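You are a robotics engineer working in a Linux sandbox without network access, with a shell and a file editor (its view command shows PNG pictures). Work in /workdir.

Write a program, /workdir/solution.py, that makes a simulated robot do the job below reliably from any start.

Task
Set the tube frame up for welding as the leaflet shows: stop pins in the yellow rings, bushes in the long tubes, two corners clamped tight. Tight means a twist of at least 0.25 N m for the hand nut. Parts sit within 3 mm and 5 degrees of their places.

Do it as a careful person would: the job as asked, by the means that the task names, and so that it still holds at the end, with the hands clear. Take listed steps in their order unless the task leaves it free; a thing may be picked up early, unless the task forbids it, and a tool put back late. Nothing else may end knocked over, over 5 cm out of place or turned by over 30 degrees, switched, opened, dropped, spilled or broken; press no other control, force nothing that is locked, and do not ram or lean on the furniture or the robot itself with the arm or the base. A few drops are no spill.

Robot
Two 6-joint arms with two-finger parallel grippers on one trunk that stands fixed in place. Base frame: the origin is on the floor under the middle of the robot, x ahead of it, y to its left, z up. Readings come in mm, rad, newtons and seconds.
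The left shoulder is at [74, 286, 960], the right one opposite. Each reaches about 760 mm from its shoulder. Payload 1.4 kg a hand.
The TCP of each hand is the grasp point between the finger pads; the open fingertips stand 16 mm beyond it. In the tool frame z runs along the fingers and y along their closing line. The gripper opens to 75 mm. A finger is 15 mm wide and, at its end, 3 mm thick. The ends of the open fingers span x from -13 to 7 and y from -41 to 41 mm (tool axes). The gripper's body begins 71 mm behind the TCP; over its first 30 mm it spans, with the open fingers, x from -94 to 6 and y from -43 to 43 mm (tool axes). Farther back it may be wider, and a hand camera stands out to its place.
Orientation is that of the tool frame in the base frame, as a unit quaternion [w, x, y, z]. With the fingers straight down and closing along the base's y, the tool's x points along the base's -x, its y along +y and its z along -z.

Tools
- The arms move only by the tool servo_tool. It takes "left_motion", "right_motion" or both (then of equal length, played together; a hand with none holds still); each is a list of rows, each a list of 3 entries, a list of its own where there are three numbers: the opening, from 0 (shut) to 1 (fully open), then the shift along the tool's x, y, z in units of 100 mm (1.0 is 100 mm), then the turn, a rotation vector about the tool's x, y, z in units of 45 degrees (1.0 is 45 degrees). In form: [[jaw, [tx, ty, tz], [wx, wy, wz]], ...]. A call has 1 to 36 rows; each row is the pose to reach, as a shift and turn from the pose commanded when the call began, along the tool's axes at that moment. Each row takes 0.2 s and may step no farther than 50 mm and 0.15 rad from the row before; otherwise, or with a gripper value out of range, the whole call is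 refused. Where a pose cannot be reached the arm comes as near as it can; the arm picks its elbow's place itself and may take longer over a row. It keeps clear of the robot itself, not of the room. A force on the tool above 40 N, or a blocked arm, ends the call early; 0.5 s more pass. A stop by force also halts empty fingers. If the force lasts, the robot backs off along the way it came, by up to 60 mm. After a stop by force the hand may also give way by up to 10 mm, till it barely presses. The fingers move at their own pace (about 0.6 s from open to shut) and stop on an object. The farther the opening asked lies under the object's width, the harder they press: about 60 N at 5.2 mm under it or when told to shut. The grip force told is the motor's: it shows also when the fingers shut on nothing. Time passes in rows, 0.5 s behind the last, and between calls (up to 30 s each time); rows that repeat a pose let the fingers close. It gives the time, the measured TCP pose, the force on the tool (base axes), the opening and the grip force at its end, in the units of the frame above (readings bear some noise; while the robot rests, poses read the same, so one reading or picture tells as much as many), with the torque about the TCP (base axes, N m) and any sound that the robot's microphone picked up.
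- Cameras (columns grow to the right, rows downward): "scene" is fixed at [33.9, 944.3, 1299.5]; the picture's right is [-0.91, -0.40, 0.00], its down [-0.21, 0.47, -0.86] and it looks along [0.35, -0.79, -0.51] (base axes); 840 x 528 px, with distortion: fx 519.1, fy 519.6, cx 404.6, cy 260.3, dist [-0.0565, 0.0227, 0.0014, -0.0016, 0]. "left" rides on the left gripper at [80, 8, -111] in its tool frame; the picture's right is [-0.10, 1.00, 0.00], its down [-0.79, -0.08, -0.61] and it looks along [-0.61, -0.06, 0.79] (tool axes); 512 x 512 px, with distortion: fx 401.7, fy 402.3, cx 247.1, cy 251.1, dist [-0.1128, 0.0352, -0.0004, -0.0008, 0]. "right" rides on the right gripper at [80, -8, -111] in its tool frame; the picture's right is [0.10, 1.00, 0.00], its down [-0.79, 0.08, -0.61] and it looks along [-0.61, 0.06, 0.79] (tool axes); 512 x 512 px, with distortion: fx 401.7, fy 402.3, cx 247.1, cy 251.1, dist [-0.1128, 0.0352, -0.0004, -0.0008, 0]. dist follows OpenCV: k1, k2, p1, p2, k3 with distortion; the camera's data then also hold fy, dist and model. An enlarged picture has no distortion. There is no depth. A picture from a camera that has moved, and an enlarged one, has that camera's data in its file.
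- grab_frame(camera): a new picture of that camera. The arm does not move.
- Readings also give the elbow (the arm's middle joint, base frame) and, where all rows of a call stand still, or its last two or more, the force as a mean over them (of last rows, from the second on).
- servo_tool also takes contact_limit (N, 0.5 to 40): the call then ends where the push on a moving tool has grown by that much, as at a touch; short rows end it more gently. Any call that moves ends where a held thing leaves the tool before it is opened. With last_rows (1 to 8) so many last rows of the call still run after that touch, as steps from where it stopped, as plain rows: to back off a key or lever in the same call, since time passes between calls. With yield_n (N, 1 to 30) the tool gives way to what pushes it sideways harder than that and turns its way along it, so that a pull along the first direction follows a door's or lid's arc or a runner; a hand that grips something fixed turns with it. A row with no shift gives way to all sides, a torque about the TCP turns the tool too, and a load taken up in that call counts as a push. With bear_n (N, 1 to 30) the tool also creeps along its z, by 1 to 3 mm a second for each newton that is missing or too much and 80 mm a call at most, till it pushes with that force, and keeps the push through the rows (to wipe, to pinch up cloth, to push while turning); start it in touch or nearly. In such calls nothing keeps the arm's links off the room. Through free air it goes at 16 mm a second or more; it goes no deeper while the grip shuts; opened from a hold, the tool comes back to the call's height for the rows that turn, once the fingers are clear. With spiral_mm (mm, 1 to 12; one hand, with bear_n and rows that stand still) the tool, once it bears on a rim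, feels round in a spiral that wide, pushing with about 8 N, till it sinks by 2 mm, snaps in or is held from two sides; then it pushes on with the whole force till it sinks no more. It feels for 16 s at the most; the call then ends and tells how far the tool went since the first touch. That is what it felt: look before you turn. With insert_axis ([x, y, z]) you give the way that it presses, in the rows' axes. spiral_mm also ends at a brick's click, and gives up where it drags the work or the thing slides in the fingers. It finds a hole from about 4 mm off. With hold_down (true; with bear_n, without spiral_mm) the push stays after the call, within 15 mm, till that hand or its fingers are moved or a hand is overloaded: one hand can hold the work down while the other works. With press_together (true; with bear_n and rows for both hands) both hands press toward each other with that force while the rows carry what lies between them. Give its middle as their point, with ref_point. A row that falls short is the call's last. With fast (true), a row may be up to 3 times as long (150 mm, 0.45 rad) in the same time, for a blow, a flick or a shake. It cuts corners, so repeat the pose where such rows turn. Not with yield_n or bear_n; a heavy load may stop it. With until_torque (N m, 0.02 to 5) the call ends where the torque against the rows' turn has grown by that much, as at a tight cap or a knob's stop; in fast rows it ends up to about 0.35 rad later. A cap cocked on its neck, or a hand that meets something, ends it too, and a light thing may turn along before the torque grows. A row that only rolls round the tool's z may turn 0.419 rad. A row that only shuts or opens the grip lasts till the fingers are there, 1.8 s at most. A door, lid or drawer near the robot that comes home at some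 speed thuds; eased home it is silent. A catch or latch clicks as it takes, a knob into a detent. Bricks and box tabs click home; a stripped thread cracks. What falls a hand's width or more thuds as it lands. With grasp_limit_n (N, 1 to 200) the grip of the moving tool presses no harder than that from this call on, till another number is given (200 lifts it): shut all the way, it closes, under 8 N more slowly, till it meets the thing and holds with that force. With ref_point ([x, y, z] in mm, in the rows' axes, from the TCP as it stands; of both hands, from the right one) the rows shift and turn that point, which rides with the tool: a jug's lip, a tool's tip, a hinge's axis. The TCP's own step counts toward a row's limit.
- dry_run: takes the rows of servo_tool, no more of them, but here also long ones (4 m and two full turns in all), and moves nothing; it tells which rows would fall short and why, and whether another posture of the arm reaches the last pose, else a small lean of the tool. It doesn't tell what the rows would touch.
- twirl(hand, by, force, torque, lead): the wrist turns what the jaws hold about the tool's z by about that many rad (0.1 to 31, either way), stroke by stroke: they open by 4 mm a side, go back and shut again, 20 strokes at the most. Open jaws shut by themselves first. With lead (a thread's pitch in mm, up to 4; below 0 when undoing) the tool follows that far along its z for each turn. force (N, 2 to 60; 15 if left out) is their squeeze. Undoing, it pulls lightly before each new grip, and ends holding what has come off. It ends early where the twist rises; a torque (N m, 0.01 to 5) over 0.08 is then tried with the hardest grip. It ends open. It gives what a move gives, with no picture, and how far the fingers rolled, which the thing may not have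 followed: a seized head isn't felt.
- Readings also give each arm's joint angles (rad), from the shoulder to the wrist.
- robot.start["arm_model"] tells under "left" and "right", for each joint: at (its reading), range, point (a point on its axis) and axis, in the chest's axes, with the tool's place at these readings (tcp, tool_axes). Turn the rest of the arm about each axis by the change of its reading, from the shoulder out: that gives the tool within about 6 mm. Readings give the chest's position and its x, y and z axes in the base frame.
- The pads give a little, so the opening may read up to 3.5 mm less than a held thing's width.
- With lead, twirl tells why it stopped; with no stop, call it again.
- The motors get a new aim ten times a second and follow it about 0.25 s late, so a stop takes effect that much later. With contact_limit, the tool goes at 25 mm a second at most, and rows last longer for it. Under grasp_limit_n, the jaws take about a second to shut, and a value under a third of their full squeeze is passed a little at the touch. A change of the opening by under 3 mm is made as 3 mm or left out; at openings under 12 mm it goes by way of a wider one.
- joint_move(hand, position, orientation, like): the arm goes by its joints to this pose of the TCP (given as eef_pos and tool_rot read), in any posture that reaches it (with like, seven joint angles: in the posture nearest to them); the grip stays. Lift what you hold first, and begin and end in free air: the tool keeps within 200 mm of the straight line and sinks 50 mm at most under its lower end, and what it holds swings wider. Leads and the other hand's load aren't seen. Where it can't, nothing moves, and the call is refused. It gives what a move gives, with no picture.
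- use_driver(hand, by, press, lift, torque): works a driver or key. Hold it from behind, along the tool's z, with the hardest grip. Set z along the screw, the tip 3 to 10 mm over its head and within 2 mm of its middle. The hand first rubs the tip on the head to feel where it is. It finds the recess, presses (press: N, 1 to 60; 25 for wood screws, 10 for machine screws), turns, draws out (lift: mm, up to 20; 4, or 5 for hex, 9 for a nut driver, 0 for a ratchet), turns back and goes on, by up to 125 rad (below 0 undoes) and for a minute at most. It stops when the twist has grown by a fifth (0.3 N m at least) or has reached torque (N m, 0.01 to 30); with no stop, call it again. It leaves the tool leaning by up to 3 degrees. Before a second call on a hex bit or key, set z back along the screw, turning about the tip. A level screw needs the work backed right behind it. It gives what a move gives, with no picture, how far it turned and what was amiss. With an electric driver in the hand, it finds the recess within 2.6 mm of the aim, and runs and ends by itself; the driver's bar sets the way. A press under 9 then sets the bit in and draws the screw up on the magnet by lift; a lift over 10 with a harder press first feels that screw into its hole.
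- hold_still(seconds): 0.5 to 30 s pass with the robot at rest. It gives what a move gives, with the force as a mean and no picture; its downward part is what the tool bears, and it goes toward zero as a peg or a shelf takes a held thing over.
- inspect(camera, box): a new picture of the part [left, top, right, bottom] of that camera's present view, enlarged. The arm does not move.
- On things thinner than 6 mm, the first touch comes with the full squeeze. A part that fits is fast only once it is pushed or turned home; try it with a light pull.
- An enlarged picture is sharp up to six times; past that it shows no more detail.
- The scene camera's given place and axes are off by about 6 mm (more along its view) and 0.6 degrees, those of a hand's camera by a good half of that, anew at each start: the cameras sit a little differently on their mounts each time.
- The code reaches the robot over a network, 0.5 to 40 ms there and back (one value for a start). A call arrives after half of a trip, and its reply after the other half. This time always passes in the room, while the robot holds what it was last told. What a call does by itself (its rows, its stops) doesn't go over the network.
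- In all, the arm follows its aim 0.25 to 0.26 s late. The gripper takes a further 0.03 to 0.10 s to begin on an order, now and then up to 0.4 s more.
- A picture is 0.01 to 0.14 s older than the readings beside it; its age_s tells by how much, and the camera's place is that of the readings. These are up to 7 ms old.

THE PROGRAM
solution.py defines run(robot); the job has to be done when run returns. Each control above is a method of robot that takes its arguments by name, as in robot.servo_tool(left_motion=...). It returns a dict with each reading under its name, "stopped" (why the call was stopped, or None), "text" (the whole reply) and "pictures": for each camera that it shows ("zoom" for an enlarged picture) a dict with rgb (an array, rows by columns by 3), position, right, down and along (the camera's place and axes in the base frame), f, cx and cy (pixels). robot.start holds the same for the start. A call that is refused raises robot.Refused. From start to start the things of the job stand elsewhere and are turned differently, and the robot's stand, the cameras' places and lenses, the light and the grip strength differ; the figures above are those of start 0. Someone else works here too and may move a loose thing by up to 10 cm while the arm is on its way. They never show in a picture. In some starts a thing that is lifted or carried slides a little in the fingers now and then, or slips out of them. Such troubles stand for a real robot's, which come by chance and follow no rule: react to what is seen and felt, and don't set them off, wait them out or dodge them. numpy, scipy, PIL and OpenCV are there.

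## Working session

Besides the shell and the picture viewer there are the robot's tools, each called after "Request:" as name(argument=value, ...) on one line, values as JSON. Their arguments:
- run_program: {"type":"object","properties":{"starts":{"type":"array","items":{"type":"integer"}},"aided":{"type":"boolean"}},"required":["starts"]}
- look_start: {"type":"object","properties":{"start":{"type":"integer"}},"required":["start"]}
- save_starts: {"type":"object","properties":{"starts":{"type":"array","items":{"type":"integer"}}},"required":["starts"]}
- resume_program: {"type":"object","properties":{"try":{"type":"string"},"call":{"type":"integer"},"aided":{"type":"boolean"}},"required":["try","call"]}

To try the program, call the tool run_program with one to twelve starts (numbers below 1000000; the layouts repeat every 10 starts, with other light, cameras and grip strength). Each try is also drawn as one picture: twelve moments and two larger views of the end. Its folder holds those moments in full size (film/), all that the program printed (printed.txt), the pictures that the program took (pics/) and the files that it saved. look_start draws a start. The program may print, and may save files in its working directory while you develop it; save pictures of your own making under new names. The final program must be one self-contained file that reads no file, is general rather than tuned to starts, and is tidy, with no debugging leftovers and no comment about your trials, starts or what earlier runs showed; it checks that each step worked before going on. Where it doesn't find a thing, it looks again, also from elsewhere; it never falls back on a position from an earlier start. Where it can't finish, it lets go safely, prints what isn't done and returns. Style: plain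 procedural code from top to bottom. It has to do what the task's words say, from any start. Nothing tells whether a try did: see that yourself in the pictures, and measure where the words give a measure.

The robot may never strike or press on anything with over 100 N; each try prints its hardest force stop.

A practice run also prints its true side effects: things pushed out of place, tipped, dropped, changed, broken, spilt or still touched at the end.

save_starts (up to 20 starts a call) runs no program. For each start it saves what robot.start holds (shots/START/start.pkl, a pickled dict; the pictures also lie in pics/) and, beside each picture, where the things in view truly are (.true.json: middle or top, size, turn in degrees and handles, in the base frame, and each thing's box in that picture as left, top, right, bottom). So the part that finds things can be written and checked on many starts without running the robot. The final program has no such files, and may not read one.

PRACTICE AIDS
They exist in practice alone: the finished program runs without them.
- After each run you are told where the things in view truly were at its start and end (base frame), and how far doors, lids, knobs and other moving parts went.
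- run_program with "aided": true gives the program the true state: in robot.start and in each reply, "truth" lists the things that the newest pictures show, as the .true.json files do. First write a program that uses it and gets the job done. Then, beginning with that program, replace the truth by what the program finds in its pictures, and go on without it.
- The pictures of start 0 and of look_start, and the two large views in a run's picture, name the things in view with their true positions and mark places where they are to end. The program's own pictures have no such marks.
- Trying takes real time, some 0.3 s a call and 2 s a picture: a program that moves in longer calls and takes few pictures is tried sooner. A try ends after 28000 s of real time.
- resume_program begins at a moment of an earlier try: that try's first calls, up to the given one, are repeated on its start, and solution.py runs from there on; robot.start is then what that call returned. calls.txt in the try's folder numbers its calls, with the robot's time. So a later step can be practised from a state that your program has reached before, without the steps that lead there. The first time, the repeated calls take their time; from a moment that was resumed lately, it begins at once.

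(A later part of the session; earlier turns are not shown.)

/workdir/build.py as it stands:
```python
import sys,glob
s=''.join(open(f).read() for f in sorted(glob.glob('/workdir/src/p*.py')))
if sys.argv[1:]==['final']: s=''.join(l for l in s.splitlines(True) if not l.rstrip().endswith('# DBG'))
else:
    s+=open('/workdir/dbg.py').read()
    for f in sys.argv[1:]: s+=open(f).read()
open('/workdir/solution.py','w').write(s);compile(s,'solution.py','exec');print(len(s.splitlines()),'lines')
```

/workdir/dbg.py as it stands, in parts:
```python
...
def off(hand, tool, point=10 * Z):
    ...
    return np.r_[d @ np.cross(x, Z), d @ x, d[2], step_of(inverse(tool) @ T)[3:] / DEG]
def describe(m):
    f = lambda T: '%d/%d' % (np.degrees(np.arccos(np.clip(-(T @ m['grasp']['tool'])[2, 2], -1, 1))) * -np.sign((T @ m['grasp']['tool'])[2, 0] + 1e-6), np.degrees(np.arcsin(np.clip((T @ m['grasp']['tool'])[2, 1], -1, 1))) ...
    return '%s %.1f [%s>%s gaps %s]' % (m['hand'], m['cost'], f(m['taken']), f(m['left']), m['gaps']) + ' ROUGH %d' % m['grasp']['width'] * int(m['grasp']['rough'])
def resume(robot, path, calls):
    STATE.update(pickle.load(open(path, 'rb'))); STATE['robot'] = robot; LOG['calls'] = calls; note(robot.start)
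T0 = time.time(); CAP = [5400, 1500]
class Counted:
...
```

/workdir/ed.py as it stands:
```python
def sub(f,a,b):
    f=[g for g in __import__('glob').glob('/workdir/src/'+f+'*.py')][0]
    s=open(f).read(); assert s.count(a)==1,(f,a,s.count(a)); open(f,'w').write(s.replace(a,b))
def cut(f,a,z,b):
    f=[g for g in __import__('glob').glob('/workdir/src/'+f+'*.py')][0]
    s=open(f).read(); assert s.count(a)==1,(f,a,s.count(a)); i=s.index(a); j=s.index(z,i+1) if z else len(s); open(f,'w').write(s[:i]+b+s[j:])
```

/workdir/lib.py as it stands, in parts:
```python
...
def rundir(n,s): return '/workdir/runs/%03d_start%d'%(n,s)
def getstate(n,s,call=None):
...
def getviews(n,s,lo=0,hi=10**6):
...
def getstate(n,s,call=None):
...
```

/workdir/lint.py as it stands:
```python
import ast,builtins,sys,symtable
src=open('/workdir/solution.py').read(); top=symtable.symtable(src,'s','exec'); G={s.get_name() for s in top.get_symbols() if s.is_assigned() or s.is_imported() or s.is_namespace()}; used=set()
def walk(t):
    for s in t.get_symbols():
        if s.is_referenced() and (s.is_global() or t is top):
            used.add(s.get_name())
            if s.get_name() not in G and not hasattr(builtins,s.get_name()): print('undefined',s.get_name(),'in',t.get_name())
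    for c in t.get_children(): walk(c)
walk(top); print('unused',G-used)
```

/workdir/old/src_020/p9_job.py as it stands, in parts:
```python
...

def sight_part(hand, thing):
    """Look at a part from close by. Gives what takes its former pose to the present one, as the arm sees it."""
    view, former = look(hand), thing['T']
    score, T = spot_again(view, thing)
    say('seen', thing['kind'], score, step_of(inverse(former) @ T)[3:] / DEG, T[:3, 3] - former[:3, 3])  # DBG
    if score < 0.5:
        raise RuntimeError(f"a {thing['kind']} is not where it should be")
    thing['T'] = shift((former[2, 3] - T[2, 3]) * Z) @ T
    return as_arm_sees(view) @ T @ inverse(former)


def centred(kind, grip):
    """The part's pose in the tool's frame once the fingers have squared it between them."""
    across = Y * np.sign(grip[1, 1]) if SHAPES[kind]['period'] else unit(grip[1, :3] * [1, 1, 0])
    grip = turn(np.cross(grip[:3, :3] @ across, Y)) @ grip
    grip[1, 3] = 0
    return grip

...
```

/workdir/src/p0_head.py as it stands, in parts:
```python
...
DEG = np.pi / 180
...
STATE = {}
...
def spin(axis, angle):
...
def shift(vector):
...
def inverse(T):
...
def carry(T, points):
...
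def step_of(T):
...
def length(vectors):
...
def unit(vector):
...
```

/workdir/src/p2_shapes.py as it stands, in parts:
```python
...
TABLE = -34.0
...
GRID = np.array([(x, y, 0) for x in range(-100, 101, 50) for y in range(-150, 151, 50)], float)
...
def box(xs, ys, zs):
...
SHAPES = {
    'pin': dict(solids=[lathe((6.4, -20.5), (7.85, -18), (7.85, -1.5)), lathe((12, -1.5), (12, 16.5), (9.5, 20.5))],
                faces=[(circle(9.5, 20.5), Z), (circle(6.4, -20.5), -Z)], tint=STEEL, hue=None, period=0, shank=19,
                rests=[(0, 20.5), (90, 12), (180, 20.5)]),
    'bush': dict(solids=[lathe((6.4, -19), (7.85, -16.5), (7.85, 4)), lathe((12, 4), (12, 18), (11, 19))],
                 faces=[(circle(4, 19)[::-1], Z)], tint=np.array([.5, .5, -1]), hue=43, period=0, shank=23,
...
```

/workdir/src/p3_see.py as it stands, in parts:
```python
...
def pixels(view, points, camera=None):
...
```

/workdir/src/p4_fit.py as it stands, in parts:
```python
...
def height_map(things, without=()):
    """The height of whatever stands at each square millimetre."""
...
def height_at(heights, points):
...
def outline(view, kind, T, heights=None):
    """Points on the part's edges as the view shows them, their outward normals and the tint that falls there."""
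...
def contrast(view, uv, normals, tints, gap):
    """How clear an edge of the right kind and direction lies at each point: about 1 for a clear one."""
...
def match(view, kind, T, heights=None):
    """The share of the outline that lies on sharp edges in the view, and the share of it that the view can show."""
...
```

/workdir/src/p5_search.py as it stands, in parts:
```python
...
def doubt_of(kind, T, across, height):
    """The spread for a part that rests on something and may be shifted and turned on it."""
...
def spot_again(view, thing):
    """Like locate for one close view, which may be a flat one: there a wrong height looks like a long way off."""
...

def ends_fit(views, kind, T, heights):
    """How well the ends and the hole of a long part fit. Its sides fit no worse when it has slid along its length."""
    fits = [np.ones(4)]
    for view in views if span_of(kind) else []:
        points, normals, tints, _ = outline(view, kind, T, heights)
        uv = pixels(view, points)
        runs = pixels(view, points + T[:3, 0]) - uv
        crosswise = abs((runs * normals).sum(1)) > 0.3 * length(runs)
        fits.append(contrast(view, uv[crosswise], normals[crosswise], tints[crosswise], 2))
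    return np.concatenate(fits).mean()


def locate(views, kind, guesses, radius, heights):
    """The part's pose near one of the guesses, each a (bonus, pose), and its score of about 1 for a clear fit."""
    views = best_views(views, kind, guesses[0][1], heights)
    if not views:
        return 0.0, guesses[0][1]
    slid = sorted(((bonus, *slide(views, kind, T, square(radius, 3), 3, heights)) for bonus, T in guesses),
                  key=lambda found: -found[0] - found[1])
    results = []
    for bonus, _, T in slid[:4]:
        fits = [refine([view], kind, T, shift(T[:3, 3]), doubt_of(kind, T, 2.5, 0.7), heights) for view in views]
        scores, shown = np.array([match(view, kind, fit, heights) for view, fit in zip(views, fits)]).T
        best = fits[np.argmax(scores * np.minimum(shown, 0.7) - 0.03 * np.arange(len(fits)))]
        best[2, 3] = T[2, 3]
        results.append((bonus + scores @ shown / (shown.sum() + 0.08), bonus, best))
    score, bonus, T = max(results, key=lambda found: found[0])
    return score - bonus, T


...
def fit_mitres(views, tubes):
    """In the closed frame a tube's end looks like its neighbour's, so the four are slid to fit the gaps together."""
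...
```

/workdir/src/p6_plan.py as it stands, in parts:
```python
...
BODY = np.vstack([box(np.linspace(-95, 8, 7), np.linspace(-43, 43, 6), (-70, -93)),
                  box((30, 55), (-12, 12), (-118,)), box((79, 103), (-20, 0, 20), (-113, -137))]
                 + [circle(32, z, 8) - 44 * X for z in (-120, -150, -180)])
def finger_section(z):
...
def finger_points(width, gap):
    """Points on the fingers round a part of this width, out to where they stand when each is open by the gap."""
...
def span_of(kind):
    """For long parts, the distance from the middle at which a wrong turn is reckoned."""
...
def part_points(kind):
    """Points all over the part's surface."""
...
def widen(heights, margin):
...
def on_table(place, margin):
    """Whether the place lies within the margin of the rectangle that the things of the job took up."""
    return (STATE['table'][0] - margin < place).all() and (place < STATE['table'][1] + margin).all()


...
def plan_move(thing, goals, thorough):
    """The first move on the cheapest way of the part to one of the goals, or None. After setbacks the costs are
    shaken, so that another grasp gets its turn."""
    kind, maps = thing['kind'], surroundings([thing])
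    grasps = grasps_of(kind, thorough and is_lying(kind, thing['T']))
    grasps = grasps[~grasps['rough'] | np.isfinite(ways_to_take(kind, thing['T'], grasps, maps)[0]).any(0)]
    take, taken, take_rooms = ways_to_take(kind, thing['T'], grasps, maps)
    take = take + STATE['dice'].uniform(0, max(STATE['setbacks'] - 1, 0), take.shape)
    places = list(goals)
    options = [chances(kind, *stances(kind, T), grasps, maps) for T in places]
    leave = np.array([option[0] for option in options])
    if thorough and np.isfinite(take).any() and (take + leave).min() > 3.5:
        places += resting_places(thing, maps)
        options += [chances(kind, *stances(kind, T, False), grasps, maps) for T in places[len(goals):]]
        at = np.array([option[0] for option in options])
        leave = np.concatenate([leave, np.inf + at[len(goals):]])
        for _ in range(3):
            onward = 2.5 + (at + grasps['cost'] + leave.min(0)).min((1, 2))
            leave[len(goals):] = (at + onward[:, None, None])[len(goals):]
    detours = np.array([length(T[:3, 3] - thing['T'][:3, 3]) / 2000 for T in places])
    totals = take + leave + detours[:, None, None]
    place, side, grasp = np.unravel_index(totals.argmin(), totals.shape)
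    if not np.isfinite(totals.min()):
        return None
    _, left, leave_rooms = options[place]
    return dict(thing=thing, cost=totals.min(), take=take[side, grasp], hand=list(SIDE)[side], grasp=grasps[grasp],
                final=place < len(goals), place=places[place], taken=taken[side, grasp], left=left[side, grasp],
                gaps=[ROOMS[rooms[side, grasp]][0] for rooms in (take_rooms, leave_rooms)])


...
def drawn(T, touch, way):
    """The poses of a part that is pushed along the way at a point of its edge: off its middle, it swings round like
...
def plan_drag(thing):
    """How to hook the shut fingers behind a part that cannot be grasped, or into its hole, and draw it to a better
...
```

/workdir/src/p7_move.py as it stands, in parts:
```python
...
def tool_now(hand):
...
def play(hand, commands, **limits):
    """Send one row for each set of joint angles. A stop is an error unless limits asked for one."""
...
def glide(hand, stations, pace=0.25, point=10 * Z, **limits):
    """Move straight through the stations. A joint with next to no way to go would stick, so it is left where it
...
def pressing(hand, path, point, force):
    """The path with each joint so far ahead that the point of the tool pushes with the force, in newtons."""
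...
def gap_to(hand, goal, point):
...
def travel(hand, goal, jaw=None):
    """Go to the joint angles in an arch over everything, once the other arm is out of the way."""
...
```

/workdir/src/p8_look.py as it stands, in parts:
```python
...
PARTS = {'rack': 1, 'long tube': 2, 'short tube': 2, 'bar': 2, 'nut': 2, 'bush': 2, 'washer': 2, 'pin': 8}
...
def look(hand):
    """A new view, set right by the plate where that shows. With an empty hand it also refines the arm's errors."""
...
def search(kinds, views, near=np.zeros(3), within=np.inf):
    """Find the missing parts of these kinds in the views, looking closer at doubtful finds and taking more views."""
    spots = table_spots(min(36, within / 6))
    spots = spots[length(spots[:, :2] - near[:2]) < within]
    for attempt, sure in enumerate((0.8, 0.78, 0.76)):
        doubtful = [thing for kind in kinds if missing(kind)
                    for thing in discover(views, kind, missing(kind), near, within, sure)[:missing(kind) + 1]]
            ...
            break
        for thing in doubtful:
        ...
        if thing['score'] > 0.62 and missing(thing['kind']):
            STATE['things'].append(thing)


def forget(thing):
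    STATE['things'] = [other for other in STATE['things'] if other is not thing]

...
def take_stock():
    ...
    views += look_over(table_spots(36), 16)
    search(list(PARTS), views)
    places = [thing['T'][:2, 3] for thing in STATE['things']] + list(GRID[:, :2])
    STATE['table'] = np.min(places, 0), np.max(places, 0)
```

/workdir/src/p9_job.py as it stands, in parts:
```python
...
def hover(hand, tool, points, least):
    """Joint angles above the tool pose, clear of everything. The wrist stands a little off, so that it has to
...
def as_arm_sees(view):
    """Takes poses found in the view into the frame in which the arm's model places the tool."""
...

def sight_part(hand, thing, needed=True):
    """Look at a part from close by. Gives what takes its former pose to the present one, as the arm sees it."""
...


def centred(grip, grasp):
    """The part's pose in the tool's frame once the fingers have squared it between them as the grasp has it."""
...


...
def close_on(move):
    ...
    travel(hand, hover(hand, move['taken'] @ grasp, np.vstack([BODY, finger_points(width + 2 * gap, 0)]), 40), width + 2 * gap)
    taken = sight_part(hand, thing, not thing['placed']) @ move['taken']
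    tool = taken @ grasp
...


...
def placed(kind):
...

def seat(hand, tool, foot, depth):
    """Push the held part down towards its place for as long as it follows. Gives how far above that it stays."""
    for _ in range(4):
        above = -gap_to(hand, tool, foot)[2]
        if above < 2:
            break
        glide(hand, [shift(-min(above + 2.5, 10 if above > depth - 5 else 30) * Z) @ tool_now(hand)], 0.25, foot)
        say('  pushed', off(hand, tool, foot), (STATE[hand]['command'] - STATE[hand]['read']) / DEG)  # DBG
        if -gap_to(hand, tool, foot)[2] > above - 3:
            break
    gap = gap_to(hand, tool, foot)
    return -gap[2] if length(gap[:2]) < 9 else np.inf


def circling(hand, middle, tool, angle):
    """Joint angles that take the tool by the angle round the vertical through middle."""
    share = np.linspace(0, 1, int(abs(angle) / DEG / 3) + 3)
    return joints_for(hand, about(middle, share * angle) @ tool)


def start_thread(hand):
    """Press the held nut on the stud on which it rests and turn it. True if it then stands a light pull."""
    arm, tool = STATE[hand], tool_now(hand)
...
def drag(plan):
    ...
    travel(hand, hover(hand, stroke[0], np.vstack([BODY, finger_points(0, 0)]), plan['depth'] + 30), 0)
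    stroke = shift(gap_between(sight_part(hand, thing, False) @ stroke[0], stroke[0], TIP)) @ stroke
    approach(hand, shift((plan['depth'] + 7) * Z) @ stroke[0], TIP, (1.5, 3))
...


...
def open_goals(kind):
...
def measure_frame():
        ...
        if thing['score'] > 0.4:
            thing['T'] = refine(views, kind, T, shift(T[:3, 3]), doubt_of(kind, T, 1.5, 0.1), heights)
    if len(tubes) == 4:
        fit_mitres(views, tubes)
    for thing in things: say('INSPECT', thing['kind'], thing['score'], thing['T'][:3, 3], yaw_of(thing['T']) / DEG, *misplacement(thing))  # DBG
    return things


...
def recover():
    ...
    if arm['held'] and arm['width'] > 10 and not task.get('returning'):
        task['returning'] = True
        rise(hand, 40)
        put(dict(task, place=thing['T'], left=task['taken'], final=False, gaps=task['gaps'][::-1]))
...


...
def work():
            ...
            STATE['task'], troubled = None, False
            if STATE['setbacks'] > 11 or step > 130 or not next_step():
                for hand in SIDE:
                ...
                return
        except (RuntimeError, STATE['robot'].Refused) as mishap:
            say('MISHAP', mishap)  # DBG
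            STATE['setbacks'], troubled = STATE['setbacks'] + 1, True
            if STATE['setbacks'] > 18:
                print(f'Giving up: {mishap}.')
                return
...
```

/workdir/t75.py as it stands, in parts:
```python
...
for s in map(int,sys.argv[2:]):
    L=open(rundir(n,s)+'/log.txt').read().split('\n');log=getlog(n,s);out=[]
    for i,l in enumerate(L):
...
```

View /tmp/m.png

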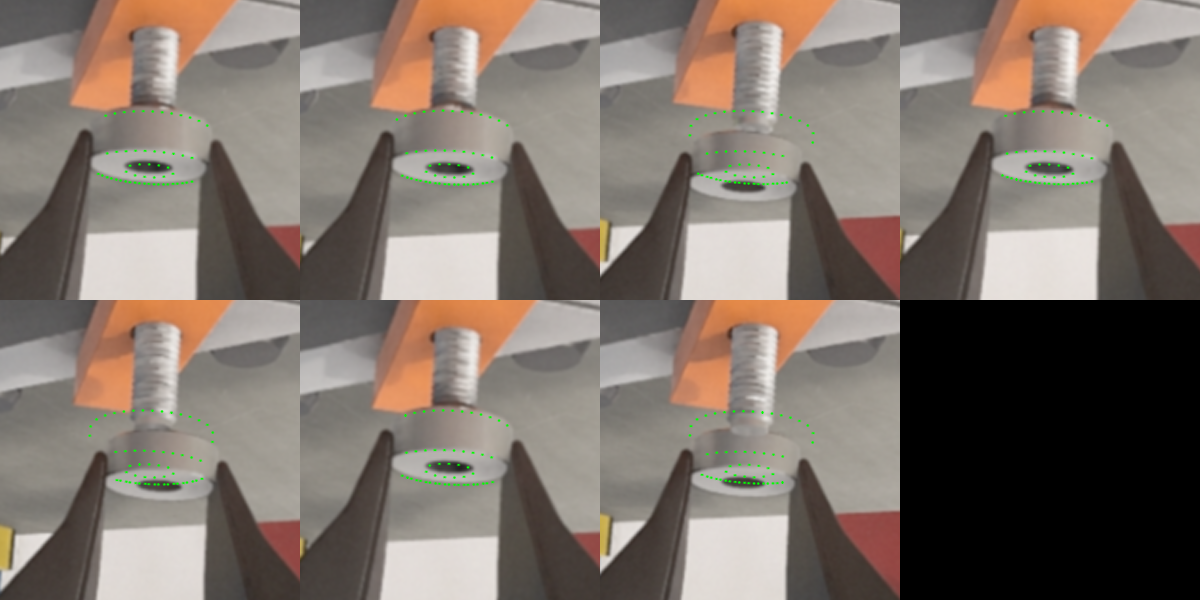

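```bash
cd /workdir && python3 - <<'E'
from ed import *
cut('p5','def ends_fit(','def locate(','''def ends_fit(views, thing):
    """How well the ends and the hole of a long part fit. Its sides fit no worse when it has slid along its length."""
    kind, T, fits = thing['kind'], thing['T'], [np.ones(4)]
    for view in views if span_of(kind) else []:
        points, normals, tints, _ = outline(view, kind, T, height_map(STATE['things'], [thing]))
        uv = pixels(view, points)
        runs = pixels(view, points + T[:3, 0]) - uv
        crosswise = abs((runs * normals).sum(1)) > 0.3 * length(runs)
        fits.append(contrast(view, uv[crosswise], normals[crosswise], tints[crosswise], 2))
    return np.concatenate(fits).mean()


''')
cut('p9','def sight_part(','def centred(','''def sight_part(hand, thing):
    """Look at a part from close by. Gives what takes its former pose to the present one, as the arm sees it."""
    view, former = look(hand), thing['T']
    score, T = spot_again(view, thing)
    say('seen', thing['kind'], score, step_of(inverse(former) @ T)[3:] / DEG, T[:3, 3] - former[:3, 3])  # DBG
    if score < 0.5:
        T = former
    if thing['placed']:
        T = T @ shift((inverse(T) @ former)[0, 3] * X)
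    thing['T'] = shift((former[2, 3] - T[2, 3]) * Z) @ T
    if not thing['placed'] and (score < 0.5 or ends_fit([view], thing) < 0.7):
        STATE['empty'].append(former[:3, 3])
        raise RuntimeError(f"a {thing['kind']} is not where it should be")
    return as_arm_sees(view) @ T @ inverse(former)


''')
sub('p9',"sight_part(hand, thing, not thing['placed'])","sight_part(hand, thing)")
sub('p9',"sight_part(hand, thing, False)","sight_part(hand, thing)")
sub('p9',"""doubt_of(kind, T, 1.5, 0.1), heights)
""","""doubt_of(kind, T, 1.5, 0.1), heights)
        if len(tubes) < 4 and ends_fit(views, thing) < 0.5:
            thing['score'] = 0
""")
cut('p9','def seat(','def circling(','''def seat(hand, tool, foot, depth):
    """Push the held part down towards its place for as long as it follows. Gives how far above that it stays.
    A leaning hand also pushes outward when it is sent down, so a part that sticks is pressed on plumb."""
    arm = STATE[hand]
    for _ in range(4):
        above = -gap_to(hand, tool, foot)[2]
        if above < 2:
            break
        glide(hand, [shift(-min(above + 2.5, 10 if above > depth - 5 else 30) * Z) @ tool_now(hand)], 0.25, foot)
        say('  pushed', off(hand, tool, foot), (STATE[hand]['command'] - STATE[hand]['read']) / DEG)  # DBG
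        gap = gap_to(hand, tool, foot)
        if arm['held']['kind'] == 'washer' and -gap[2] > max(above - 3, 10) and length(gap[:2]) < 3:
            forces = np.array([-2 * Z, X - 3 * Z, Y - 4 * Z, -X - 4 * Z, -Y - 4 * Z, -4 * Z])
            play(hand, arm['leads'].mean(0) + np.vstack([pressing(hand, [arm['read']], foot, one) for one in forces]))
            say('  PLUMB', off(hand, tool, foot), (STATE[hand]['command'] - STATE[hand]['read']) / DEG)  # DBG
        if -gap_to(hand, tool, foot)[2] > above - 3:
            break
    gap = gap_to(hand, tool, foot)
    return -gap[2] if length(gap[:2]) < 9 else np.inf


''')
sub('p9',"""        task['returning'] = True
""","""        task['returning'], STATE['trued'][thing['kind']] = True, False
""")
sub('p8',"""    search(list(PARTS), views)
    places = [thing['T'][:2, 3] for thing in STATE['things']] + list(GRID[:, :2])
    STATE['table'] = np.min(places, 0), np.max(places, 0)
""","""    search(list(PARTS), views)
""")
sub('p8',"""            STATE['things'].append(thing)

""","""            STATE['things'].append(thing)
    places = [thing['T'][:2, 3] for thing in STATE['things']] + list(STATE.get('table', GRID[:, :2]))
    STATE['table'] = np.min(places, 0), np.max(places, 0)

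""")
sub('p6',"Whether the place lies within the margin of the rectangle that the things of the job took up.","Whether the place lies within the margin of the rectangle in which things of the job have been seen.")
sub('p6',"max(STATE['setbacks'] - 1, 0)","np.clip(STATE['setbacks'] - 1, 0, 7)")
sub('p9',"STATE['setbacks'] > 11 or step > 130","STATE['setbacks'] > 18 or step > 150")
sub('p9',"STATE['setbacks'] > 18:\n                print","STATE['setbacks'] > 25:\n                print")
sub('p9',"""        except (RuntimeError, STATE['robot'].Refused) as mishap:
""","""        except Exception as mishap:
            if not isinstance(mishap, (RuntimeError, STATE['robot'].Refused)): say('MISHAP BUG', traceback.format_exc())  # DBG
""")
E
python3 build.py && python3 lint.py
cat > t77.py <<'E'
from lib import *
import re
exec(open('dbg.py').read().split('def describe')[1].split('def resume')[0].join(['def describe','']))
def say(*a): pass
cases=[]
for s in (60,61,62,63,64,66,68,69,65,67):
    for l in open(rundir(23,s)+'/log.txt'):
        m=re.match(r'\[(\d+) .* (MOVE|DRAG) (long tube|short tube|\w+) \[([^\]]*)\]',l)
        if m:
            p=np.array(m[4].split(),float)
            if p[2]<-5 and not any(c[0]==s and c[2]==m[3] and length(c[3]-p)<125*(m[3]!='pin')+25 for c in cases) and not (s==67 and int(m[1])>450): cases.append((s,int(m[1]),m[3],p))
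for seed in range(int(sys.argv[1]),int(sys.argv[2])):
    rng=np.random.default_rng(seed)
    s,c,k,p=cases[rng.integers(len(cases))]
    getstate(23,s,c);STATE.update(setbacks=0,drags=[])
    t=min([t for t in STATE['things'] if t['kind']==k],key=lambda t:length(t['T'][:3,3]-p))
    H=widen(height_map(STATE['things'],[t]),3)
    for _ in range(100):
        a=rng.uniform(0,7);q=t['T'][:3,3]+rng.uniform(40,100)*np.array([np.cos(a),np.sin(a),0])
        if span_of(k): T=shift(q-t['T'][:3,3])@t['T']
        else:
            roll,mid=SHAPES[k]['rests'][int(k in('pin','bush') and rng.random()<.5)]
            T=shift([*q[:2],TABLE+mid])@spin(Z,rng.uniform(0,7))@spin(X,roll*DEG)
        if height_at(H,carry(T,part_points(k))).max()<=TABLE and -215<q[0]<370 and abs(q[1])<600: break
    t['T']=T;STATE['table']=np.minimum(STATE['table'][0],q[:2]),np.maximum(STATE['table'][1],q[:2])
    out='%d s%d c%d %s %s %s:'%(seed,s,c,k,q[:2].round(),T[:3,2].round(1));res='LOOP'
    for it in range(7):
        m=plan_move(t,open_goals(k),False)
        if not m or m['cost']>=3.5: m=plan_move(t,open_goals(k),True)
        d=plan_drag(t) if not m or m['take']>4.5 else None
        if d and (not m or d['cost']<m['take']):
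            out+=' drag %.0f%s'%(d['cost'],d['way'][:2].round())
            STATE['drags'].append((t['T'][:3,3],unit(d['way']),d['depth']))
            t['T']=drawn(t['T'],d['touch'],d['way'])[-1];continue
        if m: out+=' move %.1f/%.1f%s'%(m['take'],m['cost'],'R'*int(m['grasp']['rough']));res='ok'
        else: res='DEAD'
        break
    print(res,out,flush=True)
E
export OMP_NUM_THREADS=1; (timeout 560 python3 t77.py 0 300 > /tmp/mc0.txt 2>&1 & timeout 560 python3 t77.py 300 600 > /tmp/mc1.txt 2>&1; wait); cat /tmp/mc0.txt /tmp/mc1.txt | cut -d' ' -f1 | sort | uniq -c; grep -hv '^ok' /tmp/mc?.txt | cut -c1-200
```

```text
2288 lines
unused {'_', 'resume'}
     13 DEAD
    564 ok
DEAD 13 s69 c923 nut [ 336. -254.] [0. 0. 1.]:
DEAD 22 s68 c758 washer [ 312. -249.] [0. 0. 1.]:
DEAD 68 s64 c273 pin [ 286. -471.] [0. 0. 1.]:
DEAD 83 s68 c606 bush [ 350. -474.] [0.7 0.7 0.2]:
DEAD 144 s62 c788 washer [ 316. -381.] [0. 0. 1.]:
DEAD 174 s63 c177 pin [ 302. -504.] [ 0.7 -0.7  0. ]: drag 25[ 16. -19.]
DEAD 247 s62 c788 washer [ 298. -472.] [0. 0. 1.]:
DEAD 251 s60 c769 washer [ 313. -479.] [0. 0. 1.]:
DEAD 265 s68 c606 bush [ 348. -446.] [0. 0. 1.]: drag 27[  9. -23.]
DEAD 304 s68 c758 washer [ 367. -293.] [0. 0. 1.]:
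DEAD 365 s60 c769 washer [ 307. -537.] [0. 0. 1.]:
DEAD 514 s69 c923 nut [ 290. -259.] [0. 0. 1.]: drag 33[ 13. -22.]
DEAD 573 s68 c606 bush [ 357. -461.] [ 0.6 -0.8  0.2]:
```

```bash
cd /workdir && awk 'length>120 && !/# DBG$/ {print FILENAME":"FNR": "$0}' src/*.py; python3 -m pyflakes --version 2>&1 | head -1; python3 -m pycodestyle --version 2>&1 | head -1
```

```text
src/p1_arm.py:15:                          [0, 0, 0, .15, .15, 0], [2.2 / DEG, 2.2 / DEG, 4.5 / DEG, .3, .3, .3], [30 / DEG] * 3 + [.3, .35, 8]]) * DEG
src/p3_see.py:18:     view = dict(hand=hand, rgb=np.uint16(rgb.clip(0) * FINE), grain=grain, K=K, q=q, drive=drive, width=width, frame=free)
src/p4_fit.py:98:     return np.clip((1.15 * drop ** 2 - 1.8 * along ** 2) / (drop ** 2 + (view['grain'] + 0.01 * light + 0.1) ** 2), -0.4, 1.1)
src/p5_search.py:190:     points = ends[0] + offsets[:, None] * across + np.multiply.outer(np.arange(-11, 12, 2), np.cross(Z, across))[:, None]
src/p5_search.py:197:             gap = (np.tanh((offsets - first[..., None]) / blur) - np.tanh((offsets - second[:, None]) / blur)).clip(0) / 2
src/p6_plan.py:81:     for degrees, lean in itertools.product([0, 22, 45, 68, 112, 135, 158], [-35, -28, -20, -10, 5, 20, 30, 36, 42, 48, 54]):
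src/p6_plan.py:227:     edges = [box(np.linspace(back, 7, 4), (-thick, thick), (z,)) for z in sections for back, thick in [finger_section(z)]]
src/p6_plan.py:251:     return -np.c_[middle.T, up.min(1) + depth] @ [way, np.cross(Z, way), Z], np.where(fits, 2 * ramp + 25 / depth ** 2, np.inf)
src/p6_plan.py:347:                     best = dict(thing=thing, cost=totals.min(), hand=hand, stroke=strokes[:, totals.argmin()], touch=touch,
src/p7_move.py:164:         miss = np.r_[miss - slant * np.clip(miss[2], -tolerance[1], tolerance[1]), span * step_of(goal @ inverse(now))[5]]
src/p9_job.py:62:     travel(hand, hover(hand, move['taken'] @ grasp, np.vstack([BODY, finger_points(width + 2 * gap, 0)]), 40), width + 2 * gap)
src/p9_job.py:315:         plans.append((worth.max(), hand, grasps[grasp], first * 10 * DEG, (first * 10 - 5 - strokes[first, grasp]) * DEG))
src/p9_job.py:429:     spots = np.vstack([carry(thing['T'], np.outer([-2, 0, 2], span_of(thing['kind']) * X) + 12 * Z) for thing in things])
python3.13: No module named pyflakes
python3.13: No module named pycodestyle
```

```bash
cd /workdir && python3 - <<'E'
from ed import *
sub('p1',"[0, 0, 0, .15, .15, 0], [2.2 / DEG, 2.2 / DEG, 4.5 / DEG, .3, .3, .3], [30 / DEG] * 3 + [.3, .35, 8]]) * DEG",
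 "[0, 0, 0, .15, .15, 0], [2.2 / DEG, 2.2 / DEG, 4.5 / DEG, .3, .3, .3],\n                         [30 / DEG, 30 / DEG, 30 / DEG, .3, .35, 8]]) * DEG")
sub('p3',"grain=grain, K=K, q=q, drive=drive, width=width, frame=free)","grain=grain, K=K, frame=free,\n                q=q, drive=drive, width=width)")
sub('p4',"    return np.clip((1.15 * drop ** 2 - 1.8 * along ** 2) / (drop ** 2 + (view['grain'] + 0.01 * light + 0.1) ** 2), -0.4, 1.1)",
"    noise = view['grain'] + 0.01 * light + 0.1\n    return np.clip((1.15 * drop ** 2 - 1.8 * along ** 2) / (drop ** 2 + noise ** 2), -0.4, 1.1)")
sub('p5',"    points = ends[0] + offsets[:, None] * across + np.multiply.outer(np.arange(-11, 12, 2), np.cross(Z, across))[:, None]",
"    points = ends[0] + np.outer(offsets, across) + np.outer(np.arange(-11, 12, 2), np.cross(Z, across))[:, None]")
sub('p5',"            gap = (np.tanh((offsets - first[..., None]) / blur) - np.tanh((offsets - second[:, None]) / blur)).clip(0) / 2",
"            opens, closes = (np.tanh((offsets - edge[..., None]) / blur) for edge in (first, second))\n            gap = (opens - closes).clip(0) / 2")
sub('p6',"    for degrees, lean in itertools.product([0, 22, 45, 68, 112, 135, 158], [-35, -28, -20, -10, 5, 20, 30, 36, 42, 48, 54]):",
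"    leans = [-35, -28, -20, -10, 5, 20, 30, 36, 42, 48, 54]\n    for degrees, lean in itertools.product([0, 22, 45, 68, 112, 135, 158], leans):")
sub('p6',"    edges = [box(np.linspace(back, 7, 4), (-thick, thick), (z,)) for z in sections for back, thick in [finger_section(z)]]",
"    edges = [box(np.linspace(back, 7, 4), (-thick, thick), (z,))\n             for z, back, thick in zip(sections, *finger_section(np.array(sections)))]")
sub('p6',"    return -np.c_[middle.T, up.min(1) + depth] @ [way, np.cross(Z, way), Z], np.where(fits, 2 * ramp + 25 / depth ** 2, np.inf)",
"    risk = np.where(fits, 2 * ramp + 25 / depth ** 2, np.inf)\n    return -np.c_[middle.T, up.min(1) + depth] @ [way, np.cross(Z, way), Z], risk")
sub('p6',"""stroke=strokes[:, totals.argmin()], touch=touch,
                                way=distance * way, depth=depth,""","""stroke=strokes[:, totals.argmin()],
                                touch=touch, way=distance * way, depth=depth,""")
sub('p7',"        miss = np.r_[miss - slant * np.clip(miss[2], -tolerance[1], tolerance[1]), span * step_of(goal @ inverse(now))[5]]",
"        angle = step_of(goal @ inverse(now))[5]\n        miss = np.r_[miss - slant * np.clip(miss[2], -tolerance[1], tolerance[1]), span * angle]")
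sub('p9',"    travel(hand, hover(hand, move['taken'] @ grasp, np.vstack([BODY, finger_points(width + 2 * gap, 0)]), 40), width + 2 * gap)",
"    opening = width + 2 * gap\n    travel(hand, hover(hand, move['taken'] @ grasp, np.vstack([BODY, finger_points(opening, 0)]), 40), opening)")
sub('p9',"        plans.append((worth.max(), hand, grasps[grasp], first * 10 * DEG, (first * 10 - 5 - strokes[first, grasp]) * DEG))",
"        last = first * 10 - 5 - strokes[first, grasp]\n        plans.append((worth.max(), hand, grasps[grasp], first * 10 * DEG, last * DEG))")
sub('p9',"    spots = np.vstack([carry(thing['T'], np.outer([-2, 0, 2], span_of(thing['kind']) * X) + 12 * Z) for thing in things])",
"    spots = np.vstack([carry(thing['T'], np.outer([-2, 0, 2], span_of(thing['kind']) * X) + 12 * Z)\n                       for thing in things])")
E
python3 build.py && python3 lint.py && awk 'length>120 && !/# DBG$/ {print FILENAME":"FNR": "$0}' src/*.py; OMP_NUM_THREADS=1 python3 t77.py 174 176; python3 t58.py 11; cat > t78.py <<'E'
from lib import *
def say(*a): print(*a)
for s,c in ((67,319),(60,1070),(61,300)):
    c=getstate(23,s,c);V=getviews(23,s,c,c+16)[:4]
    for t in placed('long tube'): print(s,c,len(V),len(placed('short tube')),ends_fit(V,t))
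getstate(23,60,1084);tubes=placed('long tube')+placed('short tube');V=getviews(23,60,1068,1084);fit_mitres(V,tubes);print([t['T'][:2,3] for t in tubes])
E
python3 t78.py; sed -i 's/CAP = \[5400, 1500\]/CAP = [6000, 1900]/' dbg.py; python3 build.py; cp -r src old/src_024
```

```text
2299 lines
unused {'resume', '_'}
DEAD 174 s63 c177 pin [ 302. -504.] [ 0.7 -0.7  0. ]: drag 25[ 16. -19.]
ok 175 s68 c690 bar [ -45. -320.] [ 0. -0.  1.]: move 0.5/1.5
50 long tube [ -3. 193. -22.] [-0.  0.  1.]
   move None (0s)
   drag left cost 1.9 ease 0.5 depth 4.4 way [ 0. 45.] touch [ 0.  0. 13.] angles [10. 20. 15.] endlean 20 (8s)
   move left 0.7 [-9/0>-9/0 gaps [8, 8]] take 0.1 to [75.3  0.  12.5] (0s)
67 319 4 0 1.0127786382802653
67 319 4 0 0.04596404162125305
60 1033 1 2 1.0
60 1033 1 2 1.0
61 292 3 0 1.0472734519220444
[array([-75.92,  -0.78]), array([74.72, -0.05]), array([  0.17, 125.26]), array([  -0.74, -125.38])]
2299 lines
```

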